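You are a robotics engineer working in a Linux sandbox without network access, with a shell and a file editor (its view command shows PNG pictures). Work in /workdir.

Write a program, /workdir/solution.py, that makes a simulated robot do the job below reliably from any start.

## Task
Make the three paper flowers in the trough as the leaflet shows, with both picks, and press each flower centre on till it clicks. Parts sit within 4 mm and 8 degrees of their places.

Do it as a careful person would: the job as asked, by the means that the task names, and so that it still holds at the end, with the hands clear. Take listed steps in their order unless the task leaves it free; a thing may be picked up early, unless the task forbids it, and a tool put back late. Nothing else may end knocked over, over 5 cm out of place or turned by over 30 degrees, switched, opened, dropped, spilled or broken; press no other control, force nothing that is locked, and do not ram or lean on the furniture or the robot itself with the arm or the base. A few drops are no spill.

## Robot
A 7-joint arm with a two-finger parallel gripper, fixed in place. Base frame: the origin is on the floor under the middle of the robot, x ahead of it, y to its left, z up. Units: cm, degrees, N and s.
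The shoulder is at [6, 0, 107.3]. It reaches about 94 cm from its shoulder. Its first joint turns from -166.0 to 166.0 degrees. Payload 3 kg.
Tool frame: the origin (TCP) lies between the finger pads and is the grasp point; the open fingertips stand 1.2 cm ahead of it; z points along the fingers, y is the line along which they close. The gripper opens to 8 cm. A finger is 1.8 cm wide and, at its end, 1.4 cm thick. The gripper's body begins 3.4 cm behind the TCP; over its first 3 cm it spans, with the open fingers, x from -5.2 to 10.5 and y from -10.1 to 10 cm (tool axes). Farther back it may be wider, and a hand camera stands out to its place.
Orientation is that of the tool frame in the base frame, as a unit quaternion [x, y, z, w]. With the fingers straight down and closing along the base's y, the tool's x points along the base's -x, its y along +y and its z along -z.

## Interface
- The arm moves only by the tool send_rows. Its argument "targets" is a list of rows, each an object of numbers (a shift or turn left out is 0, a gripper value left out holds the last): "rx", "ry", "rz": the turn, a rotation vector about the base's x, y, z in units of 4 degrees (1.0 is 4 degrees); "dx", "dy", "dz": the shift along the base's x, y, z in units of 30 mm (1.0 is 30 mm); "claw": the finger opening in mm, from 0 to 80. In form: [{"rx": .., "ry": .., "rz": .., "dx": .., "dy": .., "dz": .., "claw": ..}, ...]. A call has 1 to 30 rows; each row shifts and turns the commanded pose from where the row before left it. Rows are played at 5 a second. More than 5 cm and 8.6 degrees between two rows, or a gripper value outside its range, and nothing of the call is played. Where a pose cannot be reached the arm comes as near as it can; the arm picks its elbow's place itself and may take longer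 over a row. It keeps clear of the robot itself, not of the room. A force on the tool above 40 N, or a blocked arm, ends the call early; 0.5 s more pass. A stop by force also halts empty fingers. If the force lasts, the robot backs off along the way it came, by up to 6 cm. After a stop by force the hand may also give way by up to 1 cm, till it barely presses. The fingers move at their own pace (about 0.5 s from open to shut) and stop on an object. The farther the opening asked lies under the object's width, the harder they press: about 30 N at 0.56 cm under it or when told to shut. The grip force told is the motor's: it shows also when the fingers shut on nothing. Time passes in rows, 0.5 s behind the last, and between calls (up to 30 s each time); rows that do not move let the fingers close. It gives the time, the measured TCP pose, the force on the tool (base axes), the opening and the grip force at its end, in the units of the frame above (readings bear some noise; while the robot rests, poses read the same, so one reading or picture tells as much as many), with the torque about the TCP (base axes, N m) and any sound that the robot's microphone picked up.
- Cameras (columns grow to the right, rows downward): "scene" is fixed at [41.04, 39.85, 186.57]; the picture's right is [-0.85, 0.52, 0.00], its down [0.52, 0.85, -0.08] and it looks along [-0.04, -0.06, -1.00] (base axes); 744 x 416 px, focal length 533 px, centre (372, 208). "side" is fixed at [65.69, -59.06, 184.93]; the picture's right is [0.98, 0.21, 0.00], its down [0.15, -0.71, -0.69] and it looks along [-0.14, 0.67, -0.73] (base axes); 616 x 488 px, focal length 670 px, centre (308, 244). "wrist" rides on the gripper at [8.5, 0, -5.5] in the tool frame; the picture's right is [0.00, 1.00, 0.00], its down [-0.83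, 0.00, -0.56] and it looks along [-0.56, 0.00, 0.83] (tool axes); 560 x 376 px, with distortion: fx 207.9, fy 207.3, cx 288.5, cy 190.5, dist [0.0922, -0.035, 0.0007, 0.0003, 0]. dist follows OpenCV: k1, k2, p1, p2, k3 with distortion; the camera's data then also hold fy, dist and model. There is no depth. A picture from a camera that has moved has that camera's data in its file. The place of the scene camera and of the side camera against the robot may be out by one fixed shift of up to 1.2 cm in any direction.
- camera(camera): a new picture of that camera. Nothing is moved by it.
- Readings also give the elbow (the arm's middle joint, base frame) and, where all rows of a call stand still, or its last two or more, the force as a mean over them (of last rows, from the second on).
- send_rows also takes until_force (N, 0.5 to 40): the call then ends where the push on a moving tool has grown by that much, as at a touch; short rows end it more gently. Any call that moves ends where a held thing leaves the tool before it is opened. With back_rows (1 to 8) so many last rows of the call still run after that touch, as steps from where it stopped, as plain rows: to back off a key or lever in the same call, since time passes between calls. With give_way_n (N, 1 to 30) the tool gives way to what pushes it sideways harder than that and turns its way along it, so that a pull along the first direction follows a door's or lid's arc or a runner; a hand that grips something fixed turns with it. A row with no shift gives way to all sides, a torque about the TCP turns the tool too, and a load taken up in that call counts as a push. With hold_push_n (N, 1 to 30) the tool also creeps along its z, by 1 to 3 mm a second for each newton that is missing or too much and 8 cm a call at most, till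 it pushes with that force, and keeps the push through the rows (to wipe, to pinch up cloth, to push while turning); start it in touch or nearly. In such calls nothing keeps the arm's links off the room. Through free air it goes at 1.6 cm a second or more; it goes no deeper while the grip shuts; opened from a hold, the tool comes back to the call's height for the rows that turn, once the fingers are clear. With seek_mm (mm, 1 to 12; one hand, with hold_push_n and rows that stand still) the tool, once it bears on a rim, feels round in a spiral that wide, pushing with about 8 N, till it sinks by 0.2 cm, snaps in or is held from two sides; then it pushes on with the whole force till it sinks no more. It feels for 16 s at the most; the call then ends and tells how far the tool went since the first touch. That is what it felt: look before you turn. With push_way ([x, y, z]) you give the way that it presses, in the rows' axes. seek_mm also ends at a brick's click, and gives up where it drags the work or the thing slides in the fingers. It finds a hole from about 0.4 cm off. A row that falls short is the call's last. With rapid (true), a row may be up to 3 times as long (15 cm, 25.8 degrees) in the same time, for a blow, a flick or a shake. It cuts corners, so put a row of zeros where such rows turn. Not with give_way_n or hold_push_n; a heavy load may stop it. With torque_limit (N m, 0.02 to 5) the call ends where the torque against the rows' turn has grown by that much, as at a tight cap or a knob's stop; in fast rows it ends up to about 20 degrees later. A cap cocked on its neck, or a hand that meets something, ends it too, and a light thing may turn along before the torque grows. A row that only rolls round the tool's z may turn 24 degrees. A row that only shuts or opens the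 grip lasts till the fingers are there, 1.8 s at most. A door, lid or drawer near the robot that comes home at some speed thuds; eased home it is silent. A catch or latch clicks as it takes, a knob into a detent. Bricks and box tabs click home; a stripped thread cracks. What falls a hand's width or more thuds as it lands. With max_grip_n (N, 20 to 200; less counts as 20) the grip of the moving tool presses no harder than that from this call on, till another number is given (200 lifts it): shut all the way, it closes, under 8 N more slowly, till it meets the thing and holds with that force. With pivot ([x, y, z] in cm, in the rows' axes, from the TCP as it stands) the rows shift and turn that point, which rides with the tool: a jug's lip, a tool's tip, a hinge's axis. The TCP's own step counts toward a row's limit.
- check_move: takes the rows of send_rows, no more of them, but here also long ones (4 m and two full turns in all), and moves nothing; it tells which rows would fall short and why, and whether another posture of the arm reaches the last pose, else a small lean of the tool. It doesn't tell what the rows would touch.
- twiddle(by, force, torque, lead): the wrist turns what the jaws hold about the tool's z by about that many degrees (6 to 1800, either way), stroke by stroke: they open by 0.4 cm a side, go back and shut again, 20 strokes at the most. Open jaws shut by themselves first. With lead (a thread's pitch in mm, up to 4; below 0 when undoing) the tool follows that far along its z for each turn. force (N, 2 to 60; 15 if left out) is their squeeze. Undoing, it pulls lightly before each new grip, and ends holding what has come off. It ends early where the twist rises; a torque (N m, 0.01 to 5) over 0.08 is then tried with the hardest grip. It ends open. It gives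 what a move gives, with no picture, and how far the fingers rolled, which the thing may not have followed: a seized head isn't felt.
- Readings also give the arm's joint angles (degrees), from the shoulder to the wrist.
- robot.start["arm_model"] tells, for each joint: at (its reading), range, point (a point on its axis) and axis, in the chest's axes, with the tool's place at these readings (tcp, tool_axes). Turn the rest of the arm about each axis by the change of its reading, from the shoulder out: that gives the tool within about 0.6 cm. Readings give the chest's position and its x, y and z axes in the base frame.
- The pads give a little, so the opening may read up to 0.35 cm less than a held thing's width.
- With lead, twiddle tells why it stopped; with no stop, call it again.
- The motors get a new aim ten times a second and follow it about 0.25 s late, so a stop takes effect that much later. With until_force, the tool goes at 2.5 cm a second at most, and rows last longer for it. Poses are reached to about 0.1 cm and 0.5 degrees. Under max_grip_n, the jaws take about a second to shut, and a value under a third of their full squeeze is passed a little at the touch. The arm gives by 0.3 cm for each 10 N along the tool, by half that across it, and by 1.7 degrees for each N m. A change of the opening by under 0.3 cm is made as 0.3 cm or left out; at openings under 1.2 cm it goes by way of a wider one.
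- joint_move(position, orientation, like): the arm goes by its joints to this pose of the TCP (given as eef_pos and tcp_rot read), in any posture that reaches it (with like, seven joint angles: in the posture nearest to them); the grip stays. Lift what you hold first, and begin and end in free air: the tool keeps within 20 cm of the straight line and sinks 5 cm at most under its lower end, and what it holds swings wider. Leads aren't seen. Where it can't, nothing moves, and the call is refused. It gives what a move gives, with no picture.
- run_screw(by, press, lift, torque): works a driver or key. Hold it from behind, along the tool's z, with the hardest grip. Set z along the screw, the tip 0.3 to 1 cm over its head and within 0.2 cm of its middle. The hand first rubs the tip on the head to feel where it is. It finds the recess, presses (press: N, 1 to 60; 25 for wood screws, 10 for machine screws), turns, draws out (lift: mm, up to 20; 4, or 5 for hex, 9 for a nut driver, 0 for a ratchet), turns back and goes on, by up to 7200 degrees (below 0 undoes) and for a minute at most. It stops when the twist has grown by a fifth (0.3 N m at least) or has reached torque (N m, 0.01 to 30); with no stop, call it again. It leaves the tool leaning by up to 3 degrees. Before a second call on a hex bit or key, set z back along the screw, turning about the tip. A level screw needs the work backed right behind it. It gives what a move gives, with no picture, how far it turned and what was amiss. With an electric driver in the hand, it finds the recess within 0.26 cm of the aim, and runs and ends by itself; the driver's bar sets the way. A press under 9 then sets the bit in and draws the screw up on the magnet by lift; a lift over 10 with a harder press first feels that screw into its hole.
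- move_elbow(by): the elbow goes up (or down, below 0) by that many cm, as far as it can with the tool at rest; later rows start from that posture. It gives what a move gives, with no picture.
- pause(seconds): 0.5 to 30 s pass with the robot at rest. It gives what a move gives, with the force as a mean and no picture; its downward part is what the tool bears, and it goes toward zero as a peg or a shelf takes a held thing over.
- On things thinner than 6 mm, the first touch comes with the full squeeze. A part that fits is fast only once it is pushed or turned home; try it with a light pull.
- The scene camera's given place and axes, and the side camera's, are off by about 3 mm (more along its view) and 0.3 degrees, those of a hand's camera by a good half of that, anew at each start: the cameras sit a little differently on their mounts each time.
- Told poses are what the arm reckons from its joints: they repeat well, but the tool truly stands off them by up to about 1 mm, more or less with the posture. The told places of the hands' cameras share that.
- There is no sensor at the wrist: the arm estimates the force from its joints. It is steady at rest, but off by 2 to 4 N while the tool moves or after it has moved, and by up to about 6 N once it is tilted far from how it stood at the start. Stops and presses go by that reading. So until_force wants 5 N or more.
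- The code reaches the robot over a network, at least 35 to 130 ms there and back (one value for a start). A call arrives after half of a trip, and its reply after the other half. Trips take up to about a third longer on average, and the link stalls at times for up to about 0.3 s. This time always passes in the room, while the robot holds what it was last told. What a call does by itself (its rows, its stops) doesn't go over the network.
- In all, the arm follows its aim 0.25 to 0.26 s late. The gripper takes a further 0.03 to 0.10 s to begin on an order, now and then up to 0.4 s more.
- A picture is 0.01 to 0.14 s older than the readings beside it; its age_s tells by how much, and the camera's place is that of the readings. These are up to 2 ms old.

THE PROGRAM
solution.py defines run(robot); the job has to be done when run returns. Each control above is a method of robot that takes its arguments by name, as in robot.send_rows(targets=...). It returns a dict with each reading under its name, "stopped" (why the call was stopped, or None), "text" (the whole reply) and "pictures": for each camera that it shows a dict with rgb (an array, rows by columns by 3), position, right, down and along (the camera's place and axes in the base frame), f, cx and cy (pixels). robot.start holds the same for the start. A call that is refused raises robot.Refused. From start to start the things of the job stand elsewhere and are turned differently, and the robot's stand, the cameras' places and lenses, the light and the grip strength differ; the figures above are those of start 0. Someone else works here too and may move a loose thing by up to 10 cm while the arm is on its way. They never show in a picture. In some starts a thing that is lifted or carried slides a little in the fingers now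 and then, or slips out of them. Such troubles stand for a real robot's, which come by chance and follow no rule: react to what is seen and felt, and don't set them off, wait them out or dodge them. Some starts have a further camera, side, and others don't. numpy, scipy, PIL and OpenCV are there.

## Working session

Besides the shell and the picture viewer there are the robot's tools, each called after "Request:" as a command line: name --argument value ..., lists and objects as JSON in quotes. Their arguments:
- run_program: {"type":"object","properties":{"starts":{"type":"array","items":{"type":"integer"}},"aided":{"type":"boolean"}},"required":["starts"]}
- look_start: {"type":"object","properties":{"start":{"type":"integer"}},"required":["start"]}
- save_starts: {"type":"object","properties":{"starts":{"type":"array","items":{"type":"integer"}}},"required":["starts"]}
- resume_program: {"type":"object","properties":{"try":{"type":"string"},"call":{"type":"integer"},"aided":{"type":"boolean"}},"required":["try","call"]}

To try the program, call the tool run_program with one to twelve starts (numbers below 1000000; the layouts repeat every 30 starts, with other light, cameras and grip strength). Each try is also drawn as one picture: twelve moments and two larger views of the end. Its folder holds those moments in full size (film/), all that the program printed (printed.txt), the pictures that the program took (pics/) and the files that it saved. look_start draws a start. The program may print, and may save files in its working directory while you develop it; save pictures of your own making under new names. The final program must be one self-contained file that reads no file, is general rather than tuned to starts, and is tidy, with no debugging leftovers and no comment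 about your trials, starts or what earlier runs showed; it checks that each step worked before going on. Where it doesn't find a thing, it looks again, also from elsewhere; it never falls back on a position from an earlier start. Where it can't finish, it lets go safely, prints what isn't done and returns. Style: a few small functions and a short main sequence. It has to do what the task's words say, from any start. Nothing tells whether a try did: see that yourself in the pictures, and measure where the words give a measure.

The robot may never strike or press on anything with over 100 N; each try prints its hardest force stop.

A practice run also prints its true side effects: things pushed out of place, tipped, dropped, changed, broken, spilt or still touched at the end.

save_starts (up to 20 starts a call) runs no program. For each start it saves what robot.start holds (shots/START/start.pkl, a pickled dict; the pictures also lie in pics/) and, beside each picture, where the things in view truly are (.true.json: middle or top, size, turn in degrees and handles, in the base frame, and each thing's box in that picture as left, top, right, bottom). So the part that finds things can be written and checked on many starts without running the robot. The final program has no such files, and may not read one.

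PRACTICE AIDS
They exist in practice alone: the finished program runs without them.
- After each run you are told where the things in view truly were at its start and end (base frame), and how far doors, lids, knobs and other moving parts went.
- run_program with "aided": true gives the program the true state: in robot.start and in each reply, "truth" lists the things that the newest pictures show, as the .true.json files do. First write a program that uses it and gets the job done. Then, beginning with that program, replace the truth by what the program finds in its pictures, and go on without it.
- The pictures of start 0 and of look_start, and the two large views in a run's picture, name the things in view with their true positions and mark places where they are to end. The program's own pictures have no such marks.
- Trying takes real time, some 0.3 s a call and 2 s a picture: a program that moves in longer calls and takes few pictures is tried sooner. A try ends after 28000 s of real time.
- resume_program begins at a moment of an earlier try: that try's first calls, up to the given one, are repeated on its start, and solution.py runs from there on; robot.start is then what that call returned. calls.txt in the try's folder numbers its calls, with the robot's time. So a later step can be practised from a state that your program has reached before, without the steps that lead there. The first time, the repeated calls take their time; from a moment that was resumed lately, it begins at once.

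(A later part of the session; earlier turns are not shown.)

```bash
cd /workdir; ls; wc -l src/*; cat src/e_job.py
```

```text
__pycache__
build.sh
bundle.py
cam.py
core.py
data.py
dev.py
ed.py
exp.sh
from.sh
lg.sh
pics
runs
rv.py
shapes.py
sheet.py
shots
solution.py
src
st.py
start0
t1.py
t2.py
t3.py
t4.py
t5.py
t6.py
tmp
truth.py
tv.py
vis.py
   64 src/a_geometry.py
  188 src/b_things.py
  245 src/c_vision.py
  119 src/d_arm.py
  571 src/e_job.py
   65 src/z_dev.py
 1252 total
# ---------------------------------------------------------------- the job

def vantage(point, height, swing=0.0):
    """An upright hand at this height, with the point in the clear part of the camera's picture."""
    heading = bearing(point[:3] - SHOULDER) + swing
    position = carry(shift(*point[:2]) @ turn(z=heading), [8.5 - 0.45 * (height + 5.5 - TABLE), 0, height])
    out = position[:2] - SHOULDER[:2]
    reach = np.clip(norm(out), 32, 75)
    return hand_at([*(SHOULDER[:2] + out * reach / norm(out)), max(height, 82 + norm(out) - reach)], heading)


class Job:
    """What is known about the table, and the steps that change it."""

    def __init__(self, robot):
        self.robot, self.arm = robot, Arm(robot)
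        self.trough, self.leaflet, self.racks = make_trough(), make_leaflet(), make_racks()
        self.rack_tray, self.peg_tray = make_tray(), make_tray()
        self.parts = make_parts(self.trough)
        self.done, self.held, self.hold, self.origin, self.tray_place = [], None, None, None, None

    # ---- keeping clear

    def obstacles(self, near, without=()):
        things = [self.trough, self.leaflet, self.racks, self.rack_tray, self.peg_tray] + self.parts
        boxes = [carry(thing.pose, thing.solid) for thing in things if thing.local is not None and thing not in without]
        boxes = np.vstack(boxes + [[box((-300, 300), (-300, 300), (0, TABLE))]])
        return boxes[norm(near[:2].clip(boxes.min(1)[:, :2], boxes.max(1)[:, :2]) - near[:2], axis=1) < 25]

    def is_free(self, poses, margin):
        """Tells whether the open hand, with what it holds, keeps that far from everything in these poses."""
        body = bounds(hand_shape(8))
        body = np.r_[body, carry(self.hold, self.held.solid)] if self.held else body
        return all(clearance(carry(pose, body), self.obstacles(pose[:3, 3])) > margin for pose in poses)

    def travel(self, pose, gap=None):
        """Goes up, across above everything, and down to the pose."""
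        arm = self.arm
        hang = 1.2 if self.held is None else max(self.hold[2, 3], 1.2)
        if norm((pose - arm.aim)[:2, 3]) + norm(turn_of(pose @ inv(arm.aim))) / 5 > 0.5:
            for height in OVER_ALL + hang + np.arange(0, 16, 3):
                start, end = (raised(stop, max(height - stop[2, 3], 0)) for stop in (arm.aim, pose))
                if self.is_free(path(start, end), 0.8):
                    break
            if start[2, 3] > arm.aim[2, 3] + 0.2:
                arm.go(start)
            arm.go(end, gap)
        if not np.allclose(arm.aim, pose, atol=0.01):
            arm.go(pose, gap)

    def beside(self, hand):
        """A pose to one side of this one, as low as is safe: a picture from each of the two tells depth."""
        for height, y in itertools.product(range(0, 16, 2), (7, -7, 4, -4)):
            pose, over = raised(hand @ shift(y=y), height), raised(hand, height)
            if self.is_free(path(pose, over) + [pose, raised(pose, 4)], 1) and self.arm.reaches(pose):
                break
        return pose, over

    def easiest(self, hands, gap, without, limit=12.0, slack=0.0, load=()):
        """Of these poses of the hand, the one that is easiest to reach from above: (cost, pose)."""
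        best, body = (limit, None), np.array([*bounds(hand_shape(gap)), *load])
        for cost, hand in sorted(((max(strain(h), strain(raised(h, 15))), h) for h in hands), key=lambda c: c[0]):
            if cost < best[0]:
                swept = np.vstack([carry(raised(hand, z), body) for z in (slack, 2, 4, 7)])
                room = clearance(swept, self.obstacles(hand[:3, 3], without))
                cost += max(1.2 - room, 0) + 40 * max(0.2 - room, 0)
                if cost < best[0] and room > 0.05 and self.arm.reaches(hand):
                    best = cost, hand
        return best if best[1] is not None else (np.inf, None)

    def plan_release(self, part, hold):
        """The hand's pose for letting the part go. Leaves slide the last of the way, as the stem meets the palm."""
        if tilt_of(hold) < (155 if part.kind == 'centre' else 120):
            return np.inf, None
        seat = level(part.base.pose @ part.seat)
        drops = np.arange(max(part.depth - 4.4, 0), part.depth - 1.3, 0.7) if part.kind == 'leaves' else [0]
        plans = [self.easiest([raised(seat, drop) @ spin @ inv(hold) for spin in part.spins()], part.width + 0.8,
                              (part, part.base if part.base.host else None)) for drop in drops]
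        return min(((cost + 0.5 * k, hand) for k, (cost, hand) in enumerate(plans)), key=lambda plan: plan[0])

    def plan_set_down(self, part, hold):
        """The hand's pose for putting a part on a free spot of the racks' tray, from where it is easy to take.

        A centre is set as upright as can be. A stem or a pick is laid so that a leaning hand can take it.
        """
        def error(lean):
            tilt = tilt_of(hand_at((0, 0, 0), 0, lean) @ hold)
            return max(tilt - 10, 0) if part.kind == 'centre' else abs(tilt - 90)

        lean = min(range(-43, 23), key=lambda lean: error(lean) + 0.1 * abs(lean))
        corners = np.vstack([*carry(hold, np.vstack(part.pieces)), hand_shape(0)[0]])
        height = 0.7 - carry(hand_at((0, 0, 0), 0, lean), corners)[:, 2].min()
        spots = carry(self.racks.pose, [(x, y, height) for x in (-6, 0, 6) for y in (5, 10)])
        hands = [hand_at(spot, heading, lean) for spot in spots for heading in range(0, 360, 24)]
        if part.kind != 'centre':
            hands = [hand for hand in hands if strain(hand_at(hand[:3, 3], bearing((hand @ hold)[:3, 2]), -43)) < 3]
        cost, hand = self.easiest(hands, part.width + 0.8, (part,), load=carry(hold, part.solid))
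        return cost + 10 + 0.2 * min(max(error(lean) - 10, 0), 30), hand

    def plan_grasp(self, part):
        """The hand's pose on the part, in the part's frame, chosen so that both taking and placing it are easy."""
        best, slack = (35.0, None), 0.5 * (tilt_of(part.pose) > 50)
        for extra, hands in part.grasps():
            cost, hand = self.easiest(hands, part.width + 0.8, (part,), min(best[0] - extra - 0.3, 16), slack)
            if hand is not None:
                placing = self.plan_release(part, inv(hand) @ part.pose)[0]
                if placing == np.inf and part.kind in WHEN_LYING:
                    placing = self.plan_set_down(part, inv(hand) @ part.pose)[0]
                best = min(best, (extra + cost + placing, hand), key=lambda plan: plan[0])
        note('plan', part, best)
        return None if best[1] is None else inv(part.pose) @ best[1]

    # ---- finding things

    def look_at(self, point, height, swing=0.0):
        poses = [vantage(point, z, swing) for z in range(height, 126, 2)]
        free = (pose for pose in poses if self.is_free([pose, raised(pose, 4), raised(pose, 8)], 1))
        self.travel(next(free, poses[-1]), None if self.held else 8)
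        return self.arm.look()

    def mask(self, view, things):
        """The pixels that these things cover, as far as it is known where they are."""
        covered = [view.silhouette(thing.solid, thing.pose) for thing in things if thing.local is not None]
        return grown(np.any(covered + [view.hidden], axis=0), 1)

    def read_table(self, view):
        """Finds both trays, the trough and the leaflet in one picture; tells whether all are there."""
        trays = sorted(find_trays(view), key=lambda pose: -max(self.rack_match(view, pose)[0], 0))
        if len(trays) != 2:
            return False
        self.rack_tray.put(trays[0])
        self.peg_tray.put(trays[1])
        self.tray_place = trays[0][:3, 3]
        middle, trays = (trays[0] + trays[1])[:3, 3] / 2, [(self.rack_tray.pieces, pose) for pose in trays]
        ignore = np.any([view.silhouette(*tray) for tray in trays], axis=0)
        rests = [shift(z=TABLE) @ turn(z=angle) for angle in range(0, 360, 15)]
        score, pose = find(view, self.trough, rests, middle, 25, FLAT, ignore)
        if score < 0.12:
            return False
        self.trough.put(pose)
        rests = [shift(z=TABLE) @ turn(z=bearing(middle) - angle) @ turn(x=59.3) for angle in range(30, 151, 10)]
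        score, pose = find(view, self.leaflet, rests, middle, 45, FLAT, ignore | self.mask(view, [self.trough]))
        self.leaflet.put(pose)
        note('table', self, view)
        return score > 0.25

    def rack_match(self, view, tray):
        return max((slide(view, self.racks, tray @ turn(z=angle), 1) for angle in (0, 180)), key=lambda match: match[0])

    def survey(self):
        """Looks over the table, which lies under the scene camera, from high up."""
        scene = self.robot.start['pictures']['scene']
        middle = np.array(scene['position']) + np.multiply(scene['along'], scene['position'][2] - TABLE)
        for reach, swing, height in (38, 0, 113), (38, 0, 122), (48, 0, 120), (40, 15, 120), (40, -15, 120):
            heading = bearing(middle - SHOULDER) + swing
            pose = hand_at(carry(shift(*SHOULDER[:2]) @ turn(z=heading), (reach, 0, height)), heading)
            self.arm.swing_to(pose)
            self.arm.go(pose, 8)
            error, share = mount_error(self.arm.look(), self.arm.gap)
            self.arm.mount_error += error * (share > 0.5)
            if self.read_table(self.arm.look()):
                return self.find_trough()
        raise Trouble('the trays, the trough and the leaflet were not all found')

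    def find_trough(self):
        """Looks at the trough from close by. Once its holes are filled, it is taken to face the same way as before."""
        trough = self.trough
        for height, swing in (97, 0), (104, 0), (100, 35), (100, -35):
            view = self.look_at(trough.pose[:3, 3], height, swing)
            angles = range(-60, 61, 12) if self.done else range(0, 360, 15)
            rests = [placed_at(trough.pose @ turn(z=angle), [0, 0, TABLE]) for angle in angles]
            rough = find(view, trough, rests, trough.pose[:3, 3], 18, FLAT, self.mask(view, [self.leaflet]))[1]
            fits = [fit(trough, pose @ shift(x) @ turn(z=flip), [view], FLAT) for pose in (trough.pose, rough)
                    for x in (-1, 0, 1) for flip in ((0,) if self.done else (0, 180)) if pose is not None]
            score, pose = max(((merit(view, trough, *result), result[0]) for result in fits), key=lambda m: m[0])
            note('trough', self, view, score, pose)
            if score > 0.25:
                return trough.put(level(pose))
        raise Trouble('the trough was not found')

    def find_in_racks(self, swing):
        """Sees which picks and stems stand where in the racks."""
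        view = self.look_at(self.rack_tray.pose[:3, 3], 101, swing)
        trays = [pose for pose in find_trays(view) if norm((pose - self.rack_tray.pose)[:3, 3]) < 20]
        pose, share = fit(self.racks, self.rack_match(view, (trays + [self.rack_tray.pose])[0])[1], [view], FLAT)
        note('racks', self, view, share, pose)
        if share < 0.5:
            raise Trouble('the racks were not found')
        self.racks.put(level(pose))
        self.rack_tray.put(level(pose))
        for part in self.loose(*self.racks.places):
            matches = [slide(view, part, self.racks.pose @ place, 0.2) for place in self.racks.places[part.kind]]
            k = np.argmax([score for score, _ in matches])
            note('found', part, view, matches[k][0], matches[k][1])
            part.put(self.racks.pose @ self.racks.places[part.kind][k] if matches[k][0] > 0.12 else None)
        return view

    def find_on_pegs(self, swing):
        """Sees where the leaves and the petal rings are."""
        view = self.look_at(self.peg_tray.pose[:3, 3], 98, swing)
        for pose in find_trays(view):
            if norm((pose - self.peg_tray.pose)[:3, 3]) < 20:
                self.peg_tray.put(pose)
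        ignore = ~view.silhouette(self.peg_tray.pieces, raised(self.peg_tray.pose, 0.5))
        ignore = ~grown(~ignore, 4) | self.mask(view, [self.trough] + self.done)
        for part in self.loose('leaves', 'ring'):
            rests = [shift(z=PEG_TOP) @ turn(z=angle) for angle in range(0, 360 // part.turns, 12)]
            score, pose = find(view, part, rests, self.peg_tray.pose[:3, 3], 22, FLAT, ignore)
            note('found', part, view, score, pose)
            part.put(level(pose) if score > 0.3 else None)
            ignore |= self.mask(view, [part]) if part.kind == 'leaves' else False

    def find_astray(self, part, point, masked):
        """Looks for a part that stands or lies free near this point, from above and then from close by."""
        def views_of(place, height):
            views = [self.look_at(place, height, swing) for swing in (-35, 35)]
            return [view.hiding(self.mask(view, masked)) for view in views]

        views = views_of(point, 95)
        for other in self.loose('centre') if part.kind == 'centre' else [part]:
            score, pose = locate(other, views, point, 22)
            note('found', other, views[0], score, pose)
            if score > (0.1 if other is part else 0.3):
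                other.put(pose)
        if part.local is not None:
            middle = carry(part.pose, part.middle)
            views = views_of(middle, 83)
            rests = sum(part.rests(), []) if part.kind == 'centre' else [part.pose @ turn(x) for x in (0, 180)]
            poses = [part.pose] + [shift(*(middle - carry(rest, part.middle))) @ rest for rest in rests]
            tilt = 1 if part.kind == 'centre' else 10
            pose, share = best_fit(part, poses, views, (0.5, 0.5, 0.5, tilt, tilt, 10), 1, frame=shift(*middle))
            note('close', part, views[-1], share, pose)
            part.put_loose(pose) if share > 0.5 else part.put(None)

    def loose(self, *kinds):
        return [part for part in self.parts if part.kind in kinds and part not in self.done]

    def search(self, part, at_home):
        """Looks for the part where the kit keeps it, and failing that all over the table."""
        part.put(None)
        for swing in (0, 35) if at_home else ():
            self.find_on_pegs(swing) if part.kind in ('leaves', 'ring') else self.find_in_racks(swing)
            if part.local is not None and part.kind != 'centre':
                return
            if part.kind == 'centre':
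                break
        racks, trough, pegs = (thing.pose[:3, 3] for thing in (self.racks, self.trough, self.peg_tray))
        start = racks if part.last_place is None else part.last_place
        points = [(racks + trough) / 2, trough, (pegs + trough) / 2, pegs]
< truncated lines 289-318 >
...nd, 0.5 * lying), step=1, until_force=12)
        arm.settle(raised(hand, 0.5 * lying))
        if lying:
            arm.play(path(arm.aim, hand, 0.08), until_force=5)
        if part.kind == 'ring':
            self.pinch(part)
        else:
            arm.jaws(part.width - 1.2, 30 if part.kind == 'centre' else 20)

    def pinch(self, ring):
        """Closes on the petal tips a little farther each time, until they are felt. A hard grip would crack them."""
        arm, gap = self.arm, ring.width - ring.squeeze
        for _ in range(9):
            arm.jaws(gap)
            force = arm.reply['gripper_force']
            arm.jaws(max(arm.gap, gap - 0.18))
            if force + arm.reply['gripper_force'] > 0.9:
                return
            gap = np.clip(arm.gap - ring.squeeze, gap - ring.squeeze / 2, gap)
            arm.jaws(ring.width + 0.5)
        raise Trouble(f'the {ring.name} was not felt')

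    def make_room(self, part):
        """Draws the racks' tray a little from its place, by the short rack, so that the hand can get at the part."""
        arm, start = self.arm, self.racks.pose
        riders = {thing: thing.pose for thing in [self.racks, self.rack_tray] + self.parts
                  if thing.local is not None and not thing.host and (abs(inv(start) @ thing.pose)[:2, 3] < (13, 15)).all()}
        hands = [start @ hand_at((x, 0, 2.1), heading) for x in (-2, 2.2, 6.5) for heading in (0, 180)]
        hand = self.easiest(hands, 3.6, [self.racks])[1]
        for angle in (180, 135, -135, 90, -90) if hand is not None else ():
            place = self.tray_place + carry(turn(z=bearing(self.tray_place - SHOULDER) + angle), (3.5, 0, 0))
            move = shift(*(place - start[:3, 3])[:2])
            for thing, pose in riders.items():
                thing.put(move @ pose)
            room = clearance(carry(raised(move @ start, 0.5), self.rack_tray.solid), self.obstacles(place, riders))
            if room > 0.3 and self.easiest([move @ hand], 3.6, riders)[0] < 12 and self.plan_grasp(part) is not None:
                self.travel(raised(hand, 3), 3.6)
                arm.go(hand, step=1, until_force=12)
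                arm.jaws(1.6)
                arm.go(move @ hand, step=0.4)
                arm.jaws(3.6)
                return arm.go(raised(arm.aim, 4), step=1)
        for thing, pose in riders.items():
            thing.put(pose)
        raise Trouble(f'no room to take the {part.name}')

    def take(self, part, grasp):
        """Grips the part and sees how it sits in the hand, while its height is still known; then lifts it."""
        arm = self.arm
        self.grip(part, grasp)
        self.held, self.hold, self.origin = part, inv(arm.pose) @ part.pose, arm.aim
        self.hold[1, 3] = inv(grasp)[1, 3]
        part.put(None)
        hold, share = best_fit(part, [shift(x) @ self.hold for x in (0, 0.3, -0.3)], [arm.look().from_tool()],
                               (0.1, 0.04, 0.005, 1, 0.3, 3), 0.6, frame=np.eye(4), reaches=(5, 3, 2, 1.5),
                               above=2.5 if part.base is self.trough else -9)
        note('rest', part, share, hold, self.hold)
        self.hold = hold if share > 0.6 else self.hold
        if arm.gap < part.width - 0.7:
            raise Trouble(f'the jaws missed the {part.name}')
        arm.go(raised(arm.aim, 3), step=0.8)

    def see_held(self, view):
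        """Measures how the part sits in the hand, where it may slide down or swivel between the pads."""
        part, pads = self.held, shift(z=0.6)
        swivels = (0,) if part.kind == 'centre' else (0, 10, -10, 20, -20)
        holds = [shift(z=z) @ pads @ turn(x, y) @ inv(pads) @ self.hold for z in (0, 0.3, 0.6, -0.3)
                 for y in swivels for x in ((0, 8, -8, 16, -16) if part.kind == 'pick' else (0,))]
        hold, share = best_fit(part, holds, [view.from_tool()], (0.005, 0.04, 0.2, 2, 3 if any(swivels) else 0.3, 3),
                               0.6, 0.15, frame=pads, reaches=(5, 3, 2, 1.5))
        note('held', part, view, share, hold, self.hold)
        if share < 0.4 or self.arm.gap < max(part.width - 0.7, 0.3):
            raise Trouble(f'the {part.name} is not in the hand')
        self.hold = hold

    def see_base(self, part, views):
        """Measures where the trough is, and how the stem that takes the part leans; tells whether both were seen."""
        poses = [view.tool @ self.hold if self.held else part.pose for view in views]
        views = [view.hiding(view.silhouette(part.pieces, pose)) for view, pose in zip(views, poses)]
        covers = [np.any([view.silhouette(p.pieces, p.pose) for p in self.done] + [view.hidden], 0) for view in views]
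        pose, share = fit(self.trough, self.trough.pose, [view.hiding(cover) for view, cover in zip(views, covers)],
                          (0.3, 0.3, 0.15, 0.1, 0.1, 2))
        note('base', self.trough, views[-1], share, pose)
        if share < 0.4 or seen_share(views[-1].hiding(covers[-1]), self.trough, pose) < 0.3:
            return False
        self.trough.put(level(pose))
        stem = part.base
        if stem.host:
            top = max([4] + [p.seat[2, 3] + p.size[2] for p in self.done if p.base is stem])
            pose, share = fit(stem, stem.pose, views, (0.02, 0.02, 0.01, 1.5, 1.5, 0.01), above=top - 0.2,
                              reaches=(5, 3, 2, 1.5))
            note('stem', stem, views[-1], share, pose)
            stem.put(pose, self.trough)
        return share > 0.25

    def mouth(self, part):
        """The part's pose where it begins to go into the trough or onto its stem."""
        return placed_at(self.trough.pose @ part.seat, carry(part.base.pose @ part.seat, (0, 0, part.depth)))

    def line_up(self, part, release):
        """Brings the held part just above its place, by looks from the side and from above; gives the way down."""
        arm = self.arm
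        spin = level(inv(level(part.base.pose @ part.seat)) @ release @ self.hold)
        gap, spin = 2.5 if part.kind == 'ring' else 1.0, placed_at(spin, np.zeros(3))
        way = gap + self.mouth(part)[2, 3] - (release @ self.hold)[2, 3]
        for _ in range(3):
            above = raised(self.mouth(part) @ spin, gap) @ inv(self.hold)
            aside = raised(above, max(OVER_ALL - self.mouth(part)[2, 3] - gap, 0)) @ shift(y=6)
            aside = min(aside, aside @ shift(y=-12), key=lambda pose: norm(pose[:3, 3] - SHOULDER))
            self.travel(aside if tilt_of(aside) > 150 else vantage(self.trough.pose[:3, 3], 98))
            views = [arm.look()]
            self.see_held(views[0])
            if self.see_base(part, views):
                break
            self.find_trough()
        else:
            raise Trouble(f'the place of the {part.name} was not seen')
        self.travel(raised(self.mouth(part) @ spin, gap) @ inv(self.hold))
        arm.settle(arm.aim)
        for _ in range(5):
            views[1:] = [arm.look()]
            self.see_held(views[1])
            if not self.see_base(part, views):
                raise Trouble(f'the place of the {part.name} was lost from sight')
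            now, goal = views[1].tool @ self.hold, raised(self.mouth(part) @ spin, gap)
            miss, twist = (goal - now)[:3, 3], turn_of(goal @ inv(now))
            note('miss', miss, twist)
            if norm(miss[:2]) < 0.04 and norm(twist) < 2:
                break
            arm.settle((goal @ inv(now) if norm(twist) > 2 else shift(*miss)) @ arm.aim)
        else:
            miss[:] = 0
        return shift(*miss) @ arm.aim, way

    def put_in(self, part, release, offset):
        """Lowers the part into its place and lets go. The offset is along the camera's view, which shows it least."""
        arm = self.arm
        start, way = self.line_up(part, release)
        start = shift(*carry(turn(z=heading_of(start)), (offset, 0, 0))) @ start
        if offset:
            arm.settle(start)
        if part.kind == 'ring':
            hold = self.hold
            arm.go(raised(start, part.depth - way - 0.4), step=0.4)
            self.see_held(arm.look())
            if norm((self.hold - hold)[:3, 3]) > 0.2 or norm(turn_of(self.hold @ inv(hold))) > 6:
                raise Trouble(f'the {part.name} did not go on')
            arm.go(raised(start, 0.1 - way), step=0.4)
        elif not arm.play(path(arm.aim, raised(start, -way), 0.4), until_force=6):
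            if start[2, 3] - arm.pose[2, 3] < min(way - 0.4, 2.5):
                arm.go(start, step=1)
                raise Trouble(f'the {part.name} did not go in')
            arm.play([raised(arm.aim, 0.2)])
        if part.kind == 'centre':
            self.press_home()
        self.let_go(part)
        part.put(part.base.pose @ part.seat, part.base)

    def set_down(self, part):
        """Puts the part on a free spot, to take it anew."""
        hand = self.plan_set_down(part, self.hold)[1] if part.kind in WHEN_LYING else None
        if hand is None:
            raise Trouble(f'no room to place the {part.name}')
        self.travel(raised(hand, 2))
        self.arm.play(path(self.arm.aim, hand, 0.3), until_force=6)
        part.put(self.arm.pose @ self.hold)
        self.let_go(part)

    def let_go(self, part):
        self.arm.jaws(part.width + 0.8)
        self.held = None
        self.arm.go(raised(self.arm.aim, 3), step=1)

    def press_home(self):
        arm, start = self.arm, self.arm.aim
        for _ in range(7):
            arm.play([raised(arm.aim, -0.25)])
            if 'snap' in arm.reply['text'] or 'click' in arm.reply['text']:
                return arm.play(path(arm.aim, raised(start, -0.2), 0.5))
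        arm.go(start, step=0.5)
        raise Trouble('the centre did not click')

    def measure(self, part):
        """Looks at a part that has been set, and notes how far it is turned; gives its height over its seat."""
        view = self.look_at(part.pose[:3, 3], 93)
        self.see_base(part, [view])
        seat, above = part.base.pose @ part.seat, 2.5 if part.base is self.trough else -9
        spins = (0, 12, -12, 24, -24) if part.turns else (0,)
        poses = [seat @ shift(z=z) @ turn(z=spin) for spin in spins for z in np.arange(0, part.depth, 0.6)]
        pose, share = best_fit(part, poses, [view], (0.05, 0.05, 0.2, 2, 2, 6), 0.6, above=above)
        note('check', part, view, share, pose)
        if share < 0.45:
            part.put(None)
            raise Trouble(f'the {part.name} is not in its place')
        part.put(pose, part.base)
        period = 360 / (part.turns or 1e9)
        part.angle = (bearing((inv(seat) @ pose)[:2, 0]) + period / 2) % period - period / 2
        return (pose - seat)[2, 3]

    def flower_angle(self, stem):
        """How far a flower is turned as a whole. Its large ring shows how it has turned since the last look."""
        leaves, large, small = [part for part in self.done if part.base is stem]
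        before = large.angle
        self.measure(large)
        for part in leaves, small:
            part.angle += large.angle - before
        return (max(leaves.angle, large.angle, small.angle) + min(leaves.angle, large.angle, small.angle)) / 2

    def turn_back(self, part, angle):
        """Turns a part on its seat. Leaves are turned by their stem, which is loose in the trough."""
        handle = part.base if part.kind == 'leaves' else part
        grips = [spin @ handle.grip @ hand_at((0, 0, 0), side) for spin in handle.spins() for side in (90, -90)]
        hand = self.easiest([level(handle.pose) @ grip for grip in grips], handle.width + 0.8, (part, part.base))[1]
        self.grip(handle, inv(level(handle.pose)) @ hand)
        axis = shift(*carry(handle.pose, (0, 0, handle.grip[2, 3])))
        self.arm.play([axis @ turn(z=a) @ inv(axis) @ self.arm.aim for a in np.linspace(0, angle, 8)])
        self.let_go(handle)

    def check(self, part):
        """Sees that the part sits in its place, and straightens it. Pressing a centre on may turn its flower."""
        for _ in range(4):
            height = self.measure(part)
            if height > 0.3:
                raise Trouble(f'the {part.name} is not down')
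            angle = self.flower_angle(part.base) if part.kind == 'centre' else part.angle
            note('sits', part.name, round(height, 2), round(angle, 1))
            if abs(angle) < {'pick': 90, 'ring': 4}.get(part.kind, 2.5):
                return
            self.turn_back(part, -angle)
        print(f'Not done well: the {part.name} may be turned')

    def recover(self):
        """After a step went wrong: keeps the part if it is seen in the hand, and otherwise opens the jaws."""
        part = self.held
        if part:
            try:
                self.see_held(self.arm.look())
            except Trouble:
                self.let_go(part)
        self.arm.go(raised(self.arm.aim, max(OVER_ALL + 4 - self.arm.aim[2, 3], 1)), step=1.5)

    def mount(self, part):
        """One step of the leaflet."""
        offsets = itertools.cycle((0, 0, 0.15, -0.15, 0.3, -0.3))
        for attempt in range(9):
            try:
                if not self.held:
                    if not part.host:
                        self.search(part, attempt == 0)
                    grasp = self.plan_grasp(part)
                    if grasp is None:
                        self.make_room(part)
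                        continue
                    self.take(part, grasp)
                release = self.plan_release(part, self.hold)[1]
                if release is None:
                    self.set_down(part)
                    continue
                self.put_in(part, release, next(offsets))
                self.check(part)
                break
            except Trouble as trouble:
                print(f'Trying again: {trouble}')
                note('TROUBLE', trouble)
                self.recover()
        else:
            raise Trouble(f'the {part.name} could not be set')
        self.done.append(part)
        if part.base is self.trough:
            marks = self.trough.marks
            marks.pop(np.argmin([norm(mark.mean(0)[:2] - part.seat[:2, 3]) for mark in marks]))

    def withdraw(self):
        """Takes a held part back to where it came from, and lifts the hand clear."""
        if self.held:
            self.travel(raised(self.origin, 4))
            self.arm.play(path(self.arm.aim, self.origin, 0.5), until_force=6)
            self.let_go(self.held)
        self.arm.go(raised(self.arm.aim, max(102 - self.arm.aim[2, 3], 0)))


def run(robot):
    job = Job(robot)
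    try:
        job.survey()
        for part in job.parts:
            job.mount(part)
    except (Trouble, robot.Refused) as trouble:
        print(f'Not done ({trouble}):', ', '.join(part.name for part in job.parts if part not in job.done))
    try:
        job.withdraw()
    except (Trouble, robot.Refused) as trouble:
        print(f'The hand may not be clear: {trouble}')
```

```bash
cd /workdir; sed -n 222,262p src/e_job.py; cat src/b_things.py
```

```text
            note('found', other, views[0], score, pose)
            if score > (0.1 if other is part else 0.3):
                other.put(pose)
        if part.local is not None:
            middle = carry(part.pose, part.middle)
            views = views_of(middle, 83)
            rests = sum(part.rests(), []) if part.kind == 'centre' else [part.pose @ turn(x) for x in (0, 180)]
            poses = [part.pose] + [shift(*(middle - carry(rest, part.middle))) @ rest for rest in rests]
            tilt = 1 if part.kind == 'centre' else 10
            pose, share = best_fit(part, poses, views, (0.5, 0.5, 0.5, tilt, tilt, 10), 1, frame=shift(*middle))
            note('close', part, views[-1], share, pose)
            part.put_loose(pose) if share > 0.5 else part.put(None)

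    def loose(self, *kinds):
        return [part for part in self.parts if part.kind in kinds and part not in self.done]

    def search(self, part, at_home):
        """Looks for the part where the kit keeps it, and failing that all over the table."""
        part.put(None)
        for swing in (0, 35) if at_home else ():
            self.find_on_pegs(swing) if part.kind in ('leaves', 'ring') else self.find_in_racks(swing)
            if part.local is not None and part.kind != 'centre':
                return
            if part.kind == 'centre':
                break
        racks, trough, pegs = (thing.pose[:3, 3] for thing in (self.racks, self.trough, self.peg_tray))
        start = racks if part.last_place is None else part.last_place
        points = [(racks + trough) / 2, trough, (pegs + trough) / 2, pegs]
        points += list(carry(self.racks.pose, [(x, y, 0) for x in (-11, 11) for y in (-15, 9)]))
        masked = [self.leaflet] + self.done + [twin for twin in self.parts if twin.name == part.name and twin is not part]
        for more in [self.trough, self.racks], []:
            for point in sorted([start] + points, key=lambda point: norm(point - start)):
                self.find_astray(part, point, masked + more)
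                if part.local is not None:
                    return
        raise Trouble(f'the {part.name} was not found')

    # ---- taking and placing

    def grip(self, part, grasp):
        """Looks at the part from the side and from just above, goes down to it and closes the jaws."""
# ---------------------------------------------------------------- shapes (lists of convex pieces)

def box(xs, ys, zs):
    return np.array([(x, y, z) for x in xs for y in ys for z in zs], float)


def lathe(*profile):
    a = np.linspace(0, 2 * np.pi, 24, endpoint=False)
    return np.vstack([np.c_[r * np.cos(a), r * np.sin(a), np.full(len(a), z)] for r, z in profile])


def spun(piece, count):
    return [carry(turn(z=360 * k / count), piece) for k in range(count)]


def bounds(pieces):
    return np.array([box(*zip(piece.min(0), piece.max(0))) for piece in pieces])


def pick_shape(*lobes):
    heads = [np.array([(x, y, z) for x, z in lobe for y in (-0.15, 0.15)]) for lobe in lobes]
    return [box((-0.4, 0.4), (-0.15, 0.15), (0, 4))] + [piece for head in heads for piece in spun(head, 2)]


def stem_shape(length):
    return [lathe((0.3, 0), (0.45, 0.15), (0.45, 4)), lathe((0.35, 4), (0.35, length - 2.4)),
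            lathe((0.24, length - 2.4), (0.24, length - 0.18), (0.12, length))]


def leaf_shape():
    rib = (0.6, 0.2, 0.33), (1.07, 0.7, 0.46), (1.85, 0.75, 0.68), (2.83, 0, 0.95)
    blade = np.vstack([box((x,), (-y, y), (z - 0.1, z)) for x, y, z in rib])
    return [lathe((0.7, 0), (0.7, 0.9))] + spun(blade, 2)


def ring_shape(petals, radius, height, tip_length, half_width):
    a = np.linspace(-np.pi / 2, np.pi / 2, 11)
    x, y = np.r_[radius - tip_length * (1 - np.cos(a)), 0.5, 0.5], np.r_[half_width * np.sin(a), -0.3, 0.3]
    z = 0.1 + (height - 0.1) * ((np.hypot(x, y) - 0.5) / (radius - 0.5)) ** 1.4
    return [lathe((0.6, 0), (0.6, 0.8))] + spun(np.r_[np.c_[x, y, z], np.c_[x, y, z - 0.06]], petals)


def hand_shape(gap):
    """Both fingers, the hand's body, the camera with its stalk, and the wrist, in the tool frame."""
    y = gap / 2
    tip = box((-0.92, 0.92), (y, y + 1.4), (-0.7, 1.15))
    link = np.r_[box((-0.92, 0.92), (y + 0.8, y + 1.9), (-0.5,)), box((-1.2, 1.2), (y + 0.8, y + 2.9), (-3.4,))]
    return spun(tip, 2) + spun(link, 2) + [
        box((-2.3, 2.3), (-10.2, 10.2), (-3.4, -5)), box((-3.3, 3.3), (-10.2, 10.2), (-5, -12)),
        box((-5.3, 0), (-4.5, 4.5), (-3.6, -12)), box((7.2, 11.6), (-2.3, 2.3), (-4.6, -9.5)),
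        box((0, 11), (-2, 2), (-6.2, -12)), box((-6.5, 6.5), (-6.5, 6.5), (-11, -30))]


# Hue with its tolerance, and the ranges of saturation and brightness, with the table taken as white.
COLOURS = {
    'red': (0, 9, .4, .8, .35, 1.15), 'teal': (186, 12, .3, .75, .3, 1.15), 'green': (100, 9, .28, .65, .3, 1.1),
    'light green': (84, 9, .3, .65, .5, 1.25), 'dark green': (135, 16, .22, .65, .15, .65),
    'light brown': (22, 7, .3, .62, .35, .9), 'pink': (331, 14, .18, .55, .55, 1.35),
    'yellow': (50, 7, .36, .8, .5, 1.35), 'blue': (211, 8, .3, .65, .5, 1.4), 'white': (230, 999, 0, .06, .8, 1.4),
    'orange': (28, 7, .5, .85, .5, 1.3), 'purple': (265, 10, .3, .65, .3, 1.15), 'brown': (15, 8, .24, .55, .15, .68),
    'cream': (50, 14, .07, .24, .36, 1.35), 'clay': (18, 6, .27, .62, .55, 1.2), 'soil': (40, 7, .11, .26, .6, 1.1),
    'dark': (0, 999, 0, 1, 0, .5), 'wood': (36, 6, .26, .55, .45, 1.1), 'slate': (223, 18, .11, .28, .4, .95),
    'grey': (0, 999, 0, .07, .38, 1.4), 'print': (0, 999, .24, .8, .4, 1.1)}


# How a lying part may be taken: the places along it, the hand's turns and rolls, the fingertips' depth under its axis.
WHEN_LYING = {'pick': ((5.05,), (0, 180), (0,), 0.22), 'stem': ((5.2, 6.5, 8.2, 1.5), (0, 180), (0, 4, -4), 0.38),
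              'centre': ((0.7,), range(0, 360, 30), (0,), 0.6)}


class Thing:
    """Something on the table. Its pose is kept relative to its host, once it sits in or on one."""

    def __init__(self, name, colours, pieces, turns, solid=None, marks=None):
        self.name, self.colours, self.pieces, self.turns, self.marks = name, colours, pieces, turns, marks
        self.solid = bounds(solid or pieces)
        corners = np.vstack(pieces)
        self.middle, self.size = (corners.min(0) + corners.max(0)) / 2, np.ptp(corners, axis=0)
        self.host = self.local = self.last_place = None

    @property
    def pose(self):
        return self.host.pose @ self.local if self.host else self.local

    def put(self, pose, host=None):
        self.host, self.local = host, inv(host.pose) @ pose if host else pose
        if pose is not None:
            self.last_place = pose[:3, 3]

    def spins(self):
        """The turns about its axis that leave it looking the same (a round thing has turns = 0)."""
        return [turn(z=angle) for angle in np.arange(0, 360, 360 / (self.turns or 24))]


class Part(Thing):
    """A piece of the kit: where it goes (seat, in its base's frame) and how the jaws take it."""

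    def __init__(self, kind, colour, pieces, turns, base, seat, depth, grip_height, width, grip_turn=0):
        super().__init__(f'{colour} {kind}', [colour], pieces, turns)
        self.kind, self.base, self.seat, self.depth = kind, base, seat, depth
        self.grip, self.width, self.angle = shift(z=grip_height) @ turn(z=grip_turn), width, 0.0
        if colour == 'cream':
            self.colours += ['white']

    def rests(self):
        """The ways it can rest on the table: a list of standing poses and, if it can topple, one of lying poses."""
        groups = [[turn(z=angle) for angle in range(0, 360 // (self.turns or 360), 12)]]
        if self.kind in WHEN_LYING:
            groups.append([shift(z=self.size[1] / 2) @ turn(z=angle) @ turn(x=90) for angle in range(0, 360, 12)])
        return [[shift(z=TABLE + 0.25) @ rest for rest in group] for group in groups]

    def put_loose(self, pose):
        """Takes a measured pose; if that is nearly upright, the part counts as upright about its grip."""
        if tilt_of(pose) < 8:
            pose = placed_at(level(pose), carry(pose, self.grip[:3, 3]) - level(pose)[:3, :3] @ self.grip[:3, 3])
        self.put(pose, self.host)

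    def grasps(self):
        """Poses of the hand on the part, in groups that hold it alike, each group with a cost."""
        pose = self.pose
        if tilt_of(pose) > 50 and self.kind in WHEN_LYING:
            places, sides, rolls, depth = WHEN_LYING[self.kind]
            for roll, place, side, lean in itertools.product(rolls, places, sides, (-43, -35, 22, 12, 0)):
                corner = carry(pose, (0, 0, place)) - (0, 0, depth - 0.03 * abs(roll))
                hand = hand_at(corner, bearing(pose[:3, 2]) + side, lean) @ turn(roll)
                cost = 0.4 * places.index(place) + abs(roll) / 4 + 6 * (side % 90 > 0)
                yield cost, [hand @ shift(-0.92 * np.sign(lean), 0, -1.15)]
            return
        leans, offsets = (0, 7, -7, 14, -14, 21, -21), [(0, 0, 0)]
        if self.kind == 'centre':
            leans, offsets = leans + (-32, -43), [(0, y, z) for z in (0, 0.35) for y in (0, 0.35, -0.35)]
        for lean, offset, side in itertools.product(leans, offsets, (90, -90)):
            grip = self.grip @ hand_at(offset, side, lean)
            yield 2 * norm(offset), [pose @ spin @ grip for spin in self.spins()]


def make_trough():
    holes = [lathe((0.44, 4.47)) + (x, 0.6, 0) for x in (-7.5, 0, 7.5)]
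    slots = [box((x - 0.47, x + 0.47), (-2.16, -1.84), (4.47,)) for x in (-3.75, 3.75)]
    body = box((-11.62, 11.62), (-3.94, 3.94), (0, 4.83))
    return Thing('trough', ['clay', 'soil'], [body], 1, marks=holes + slots)


def make_tray():
    rims = spun(box((12.8, 13.5), (-15.5, 15.5), (0, 1)), 2) + spun(box((-13.5, 13.5), (14.8, 15.5), (0, 1)), 2)
    return Thing('tray', ['slate'], [box((-13.4, 13.4), (-15.4, 15.4), (0, 1))], 2, solid=rims)


def make_racks():
    """The two racks, in their tray's frame, and the places where a stem or a pick can stand in them."""
    racks = Thing('racks', ['wood'], [box((-7.5, 11.5), (-10.5, -7.5), (0.5, 2.5)),
                                      box((-4.25, 8.75), (-1.3, 1.3), (0.5, 1.9))], 1)
    racks.places = {'stem': [shift(x, -9, 0.5) for x in (-4.5, 2, 8.5)], 'pick': [shift(x, 0, 0.5) for x in (-1.5, 6)]}
    return racks


def make_leaflet():
    """It is found by its large coloured panel. Its y axis runs up the sheet."""
    panel, sheet = box((0.8, 19), (2.2, 8.4), (0,)), box((-21, 21), (0, 31), (-4, 0))
    return Thing('leaflet', ['print'], [panel], 1, solid=[sheet])


def make_parts(trough):
    """The leaflet's steps, in its order."""
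    heart = pick_shape([(0, 3.4), (.45, 3.74), (.99, 4.27), (1.28, 4.94), (1.09, 5.53), (.52, 5.72), (0, 5.22)])
    butterfly = pick_shape([(0, 4), (.91, 4.49), (1.4, 5.17), (1.13, 5.72), (.57, 5.56), (0, 4.9)],
                           [(0, 3.7), (.86, 3.43), (1.19, 3.75), (.91, 4.49), (0, 4.5)])
    parts = [Part('pick', 'red', heart, 2, trough, shift(-3.75, -2, 2.1), 2.5, 5.5, 2.6),
             Part('pick', 'teal', butterfly, 2, trough, shift(3.75, -2, 2.1), 2.5, 5.5, 2.8)]
    stems = [Part('stem', colour, stem_shape(length), 0, trough, shift(x, 0.6, 2.1), 2.5, length - 2.4, 0.7)
             for colour, x, length in (('light green', -7.5, 8.8), ('dark green', 0, 11.8), ('light brown', 7.5, 10.3))]
    parts += sorted(stems, key=lambda stem: -stem.size[2])
    parts += [Part('leaves', 'green', leaf_shape(), 2, stem, shift(z=4) @ turn(z=20), stem.size[2] - 4, 1.3, 1.4, 90)
              for stem in stems]
    large = ('pink', 6, .85, 1.18), ('yellow', 10, .81, .69), ('blue', 5, .82, 1.31)
    small = ('white', 6, .54, .79), ('orange', 8, .57, .62), ('purple', 5, .57, .89)
    for rings, radius, height, depth, grip_height, squeeze in (large, 2.8, 1.16, 2.4, 1.3, 0.12), (small, 2, 1.05, 1.6, 1.7, 0.06):
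        for stem, (colour, petals, *outline) in zip(stems, rings):
            width = radius * (2 if petals % 2 == 0 else 1.935)
            ring = Part('ring', colour, ring_shape(petals, radius, height, *outline), petals, stem,
                        shift(z=stem.size[2] - depth), depth, grip_height, width)
            ring.grip, ring.squeeze = shift(x=radius - width / 2) @ ring.grip, squeeze
            parts.append(ring)
    dome = [lathe((0.8, 0), (0.8, 1.25), (0.72, 1.41), (0.4, 1.53), (0, 1.6))]
    return parts + [Part('centre', colour, dome, 0, stem, shift(z=stem.size[2] - 0.8), 0.8, 1.5, 1.6)
                    for stem, colour in zip(stems, ('yellow', 'brown', 'cream'))]
```

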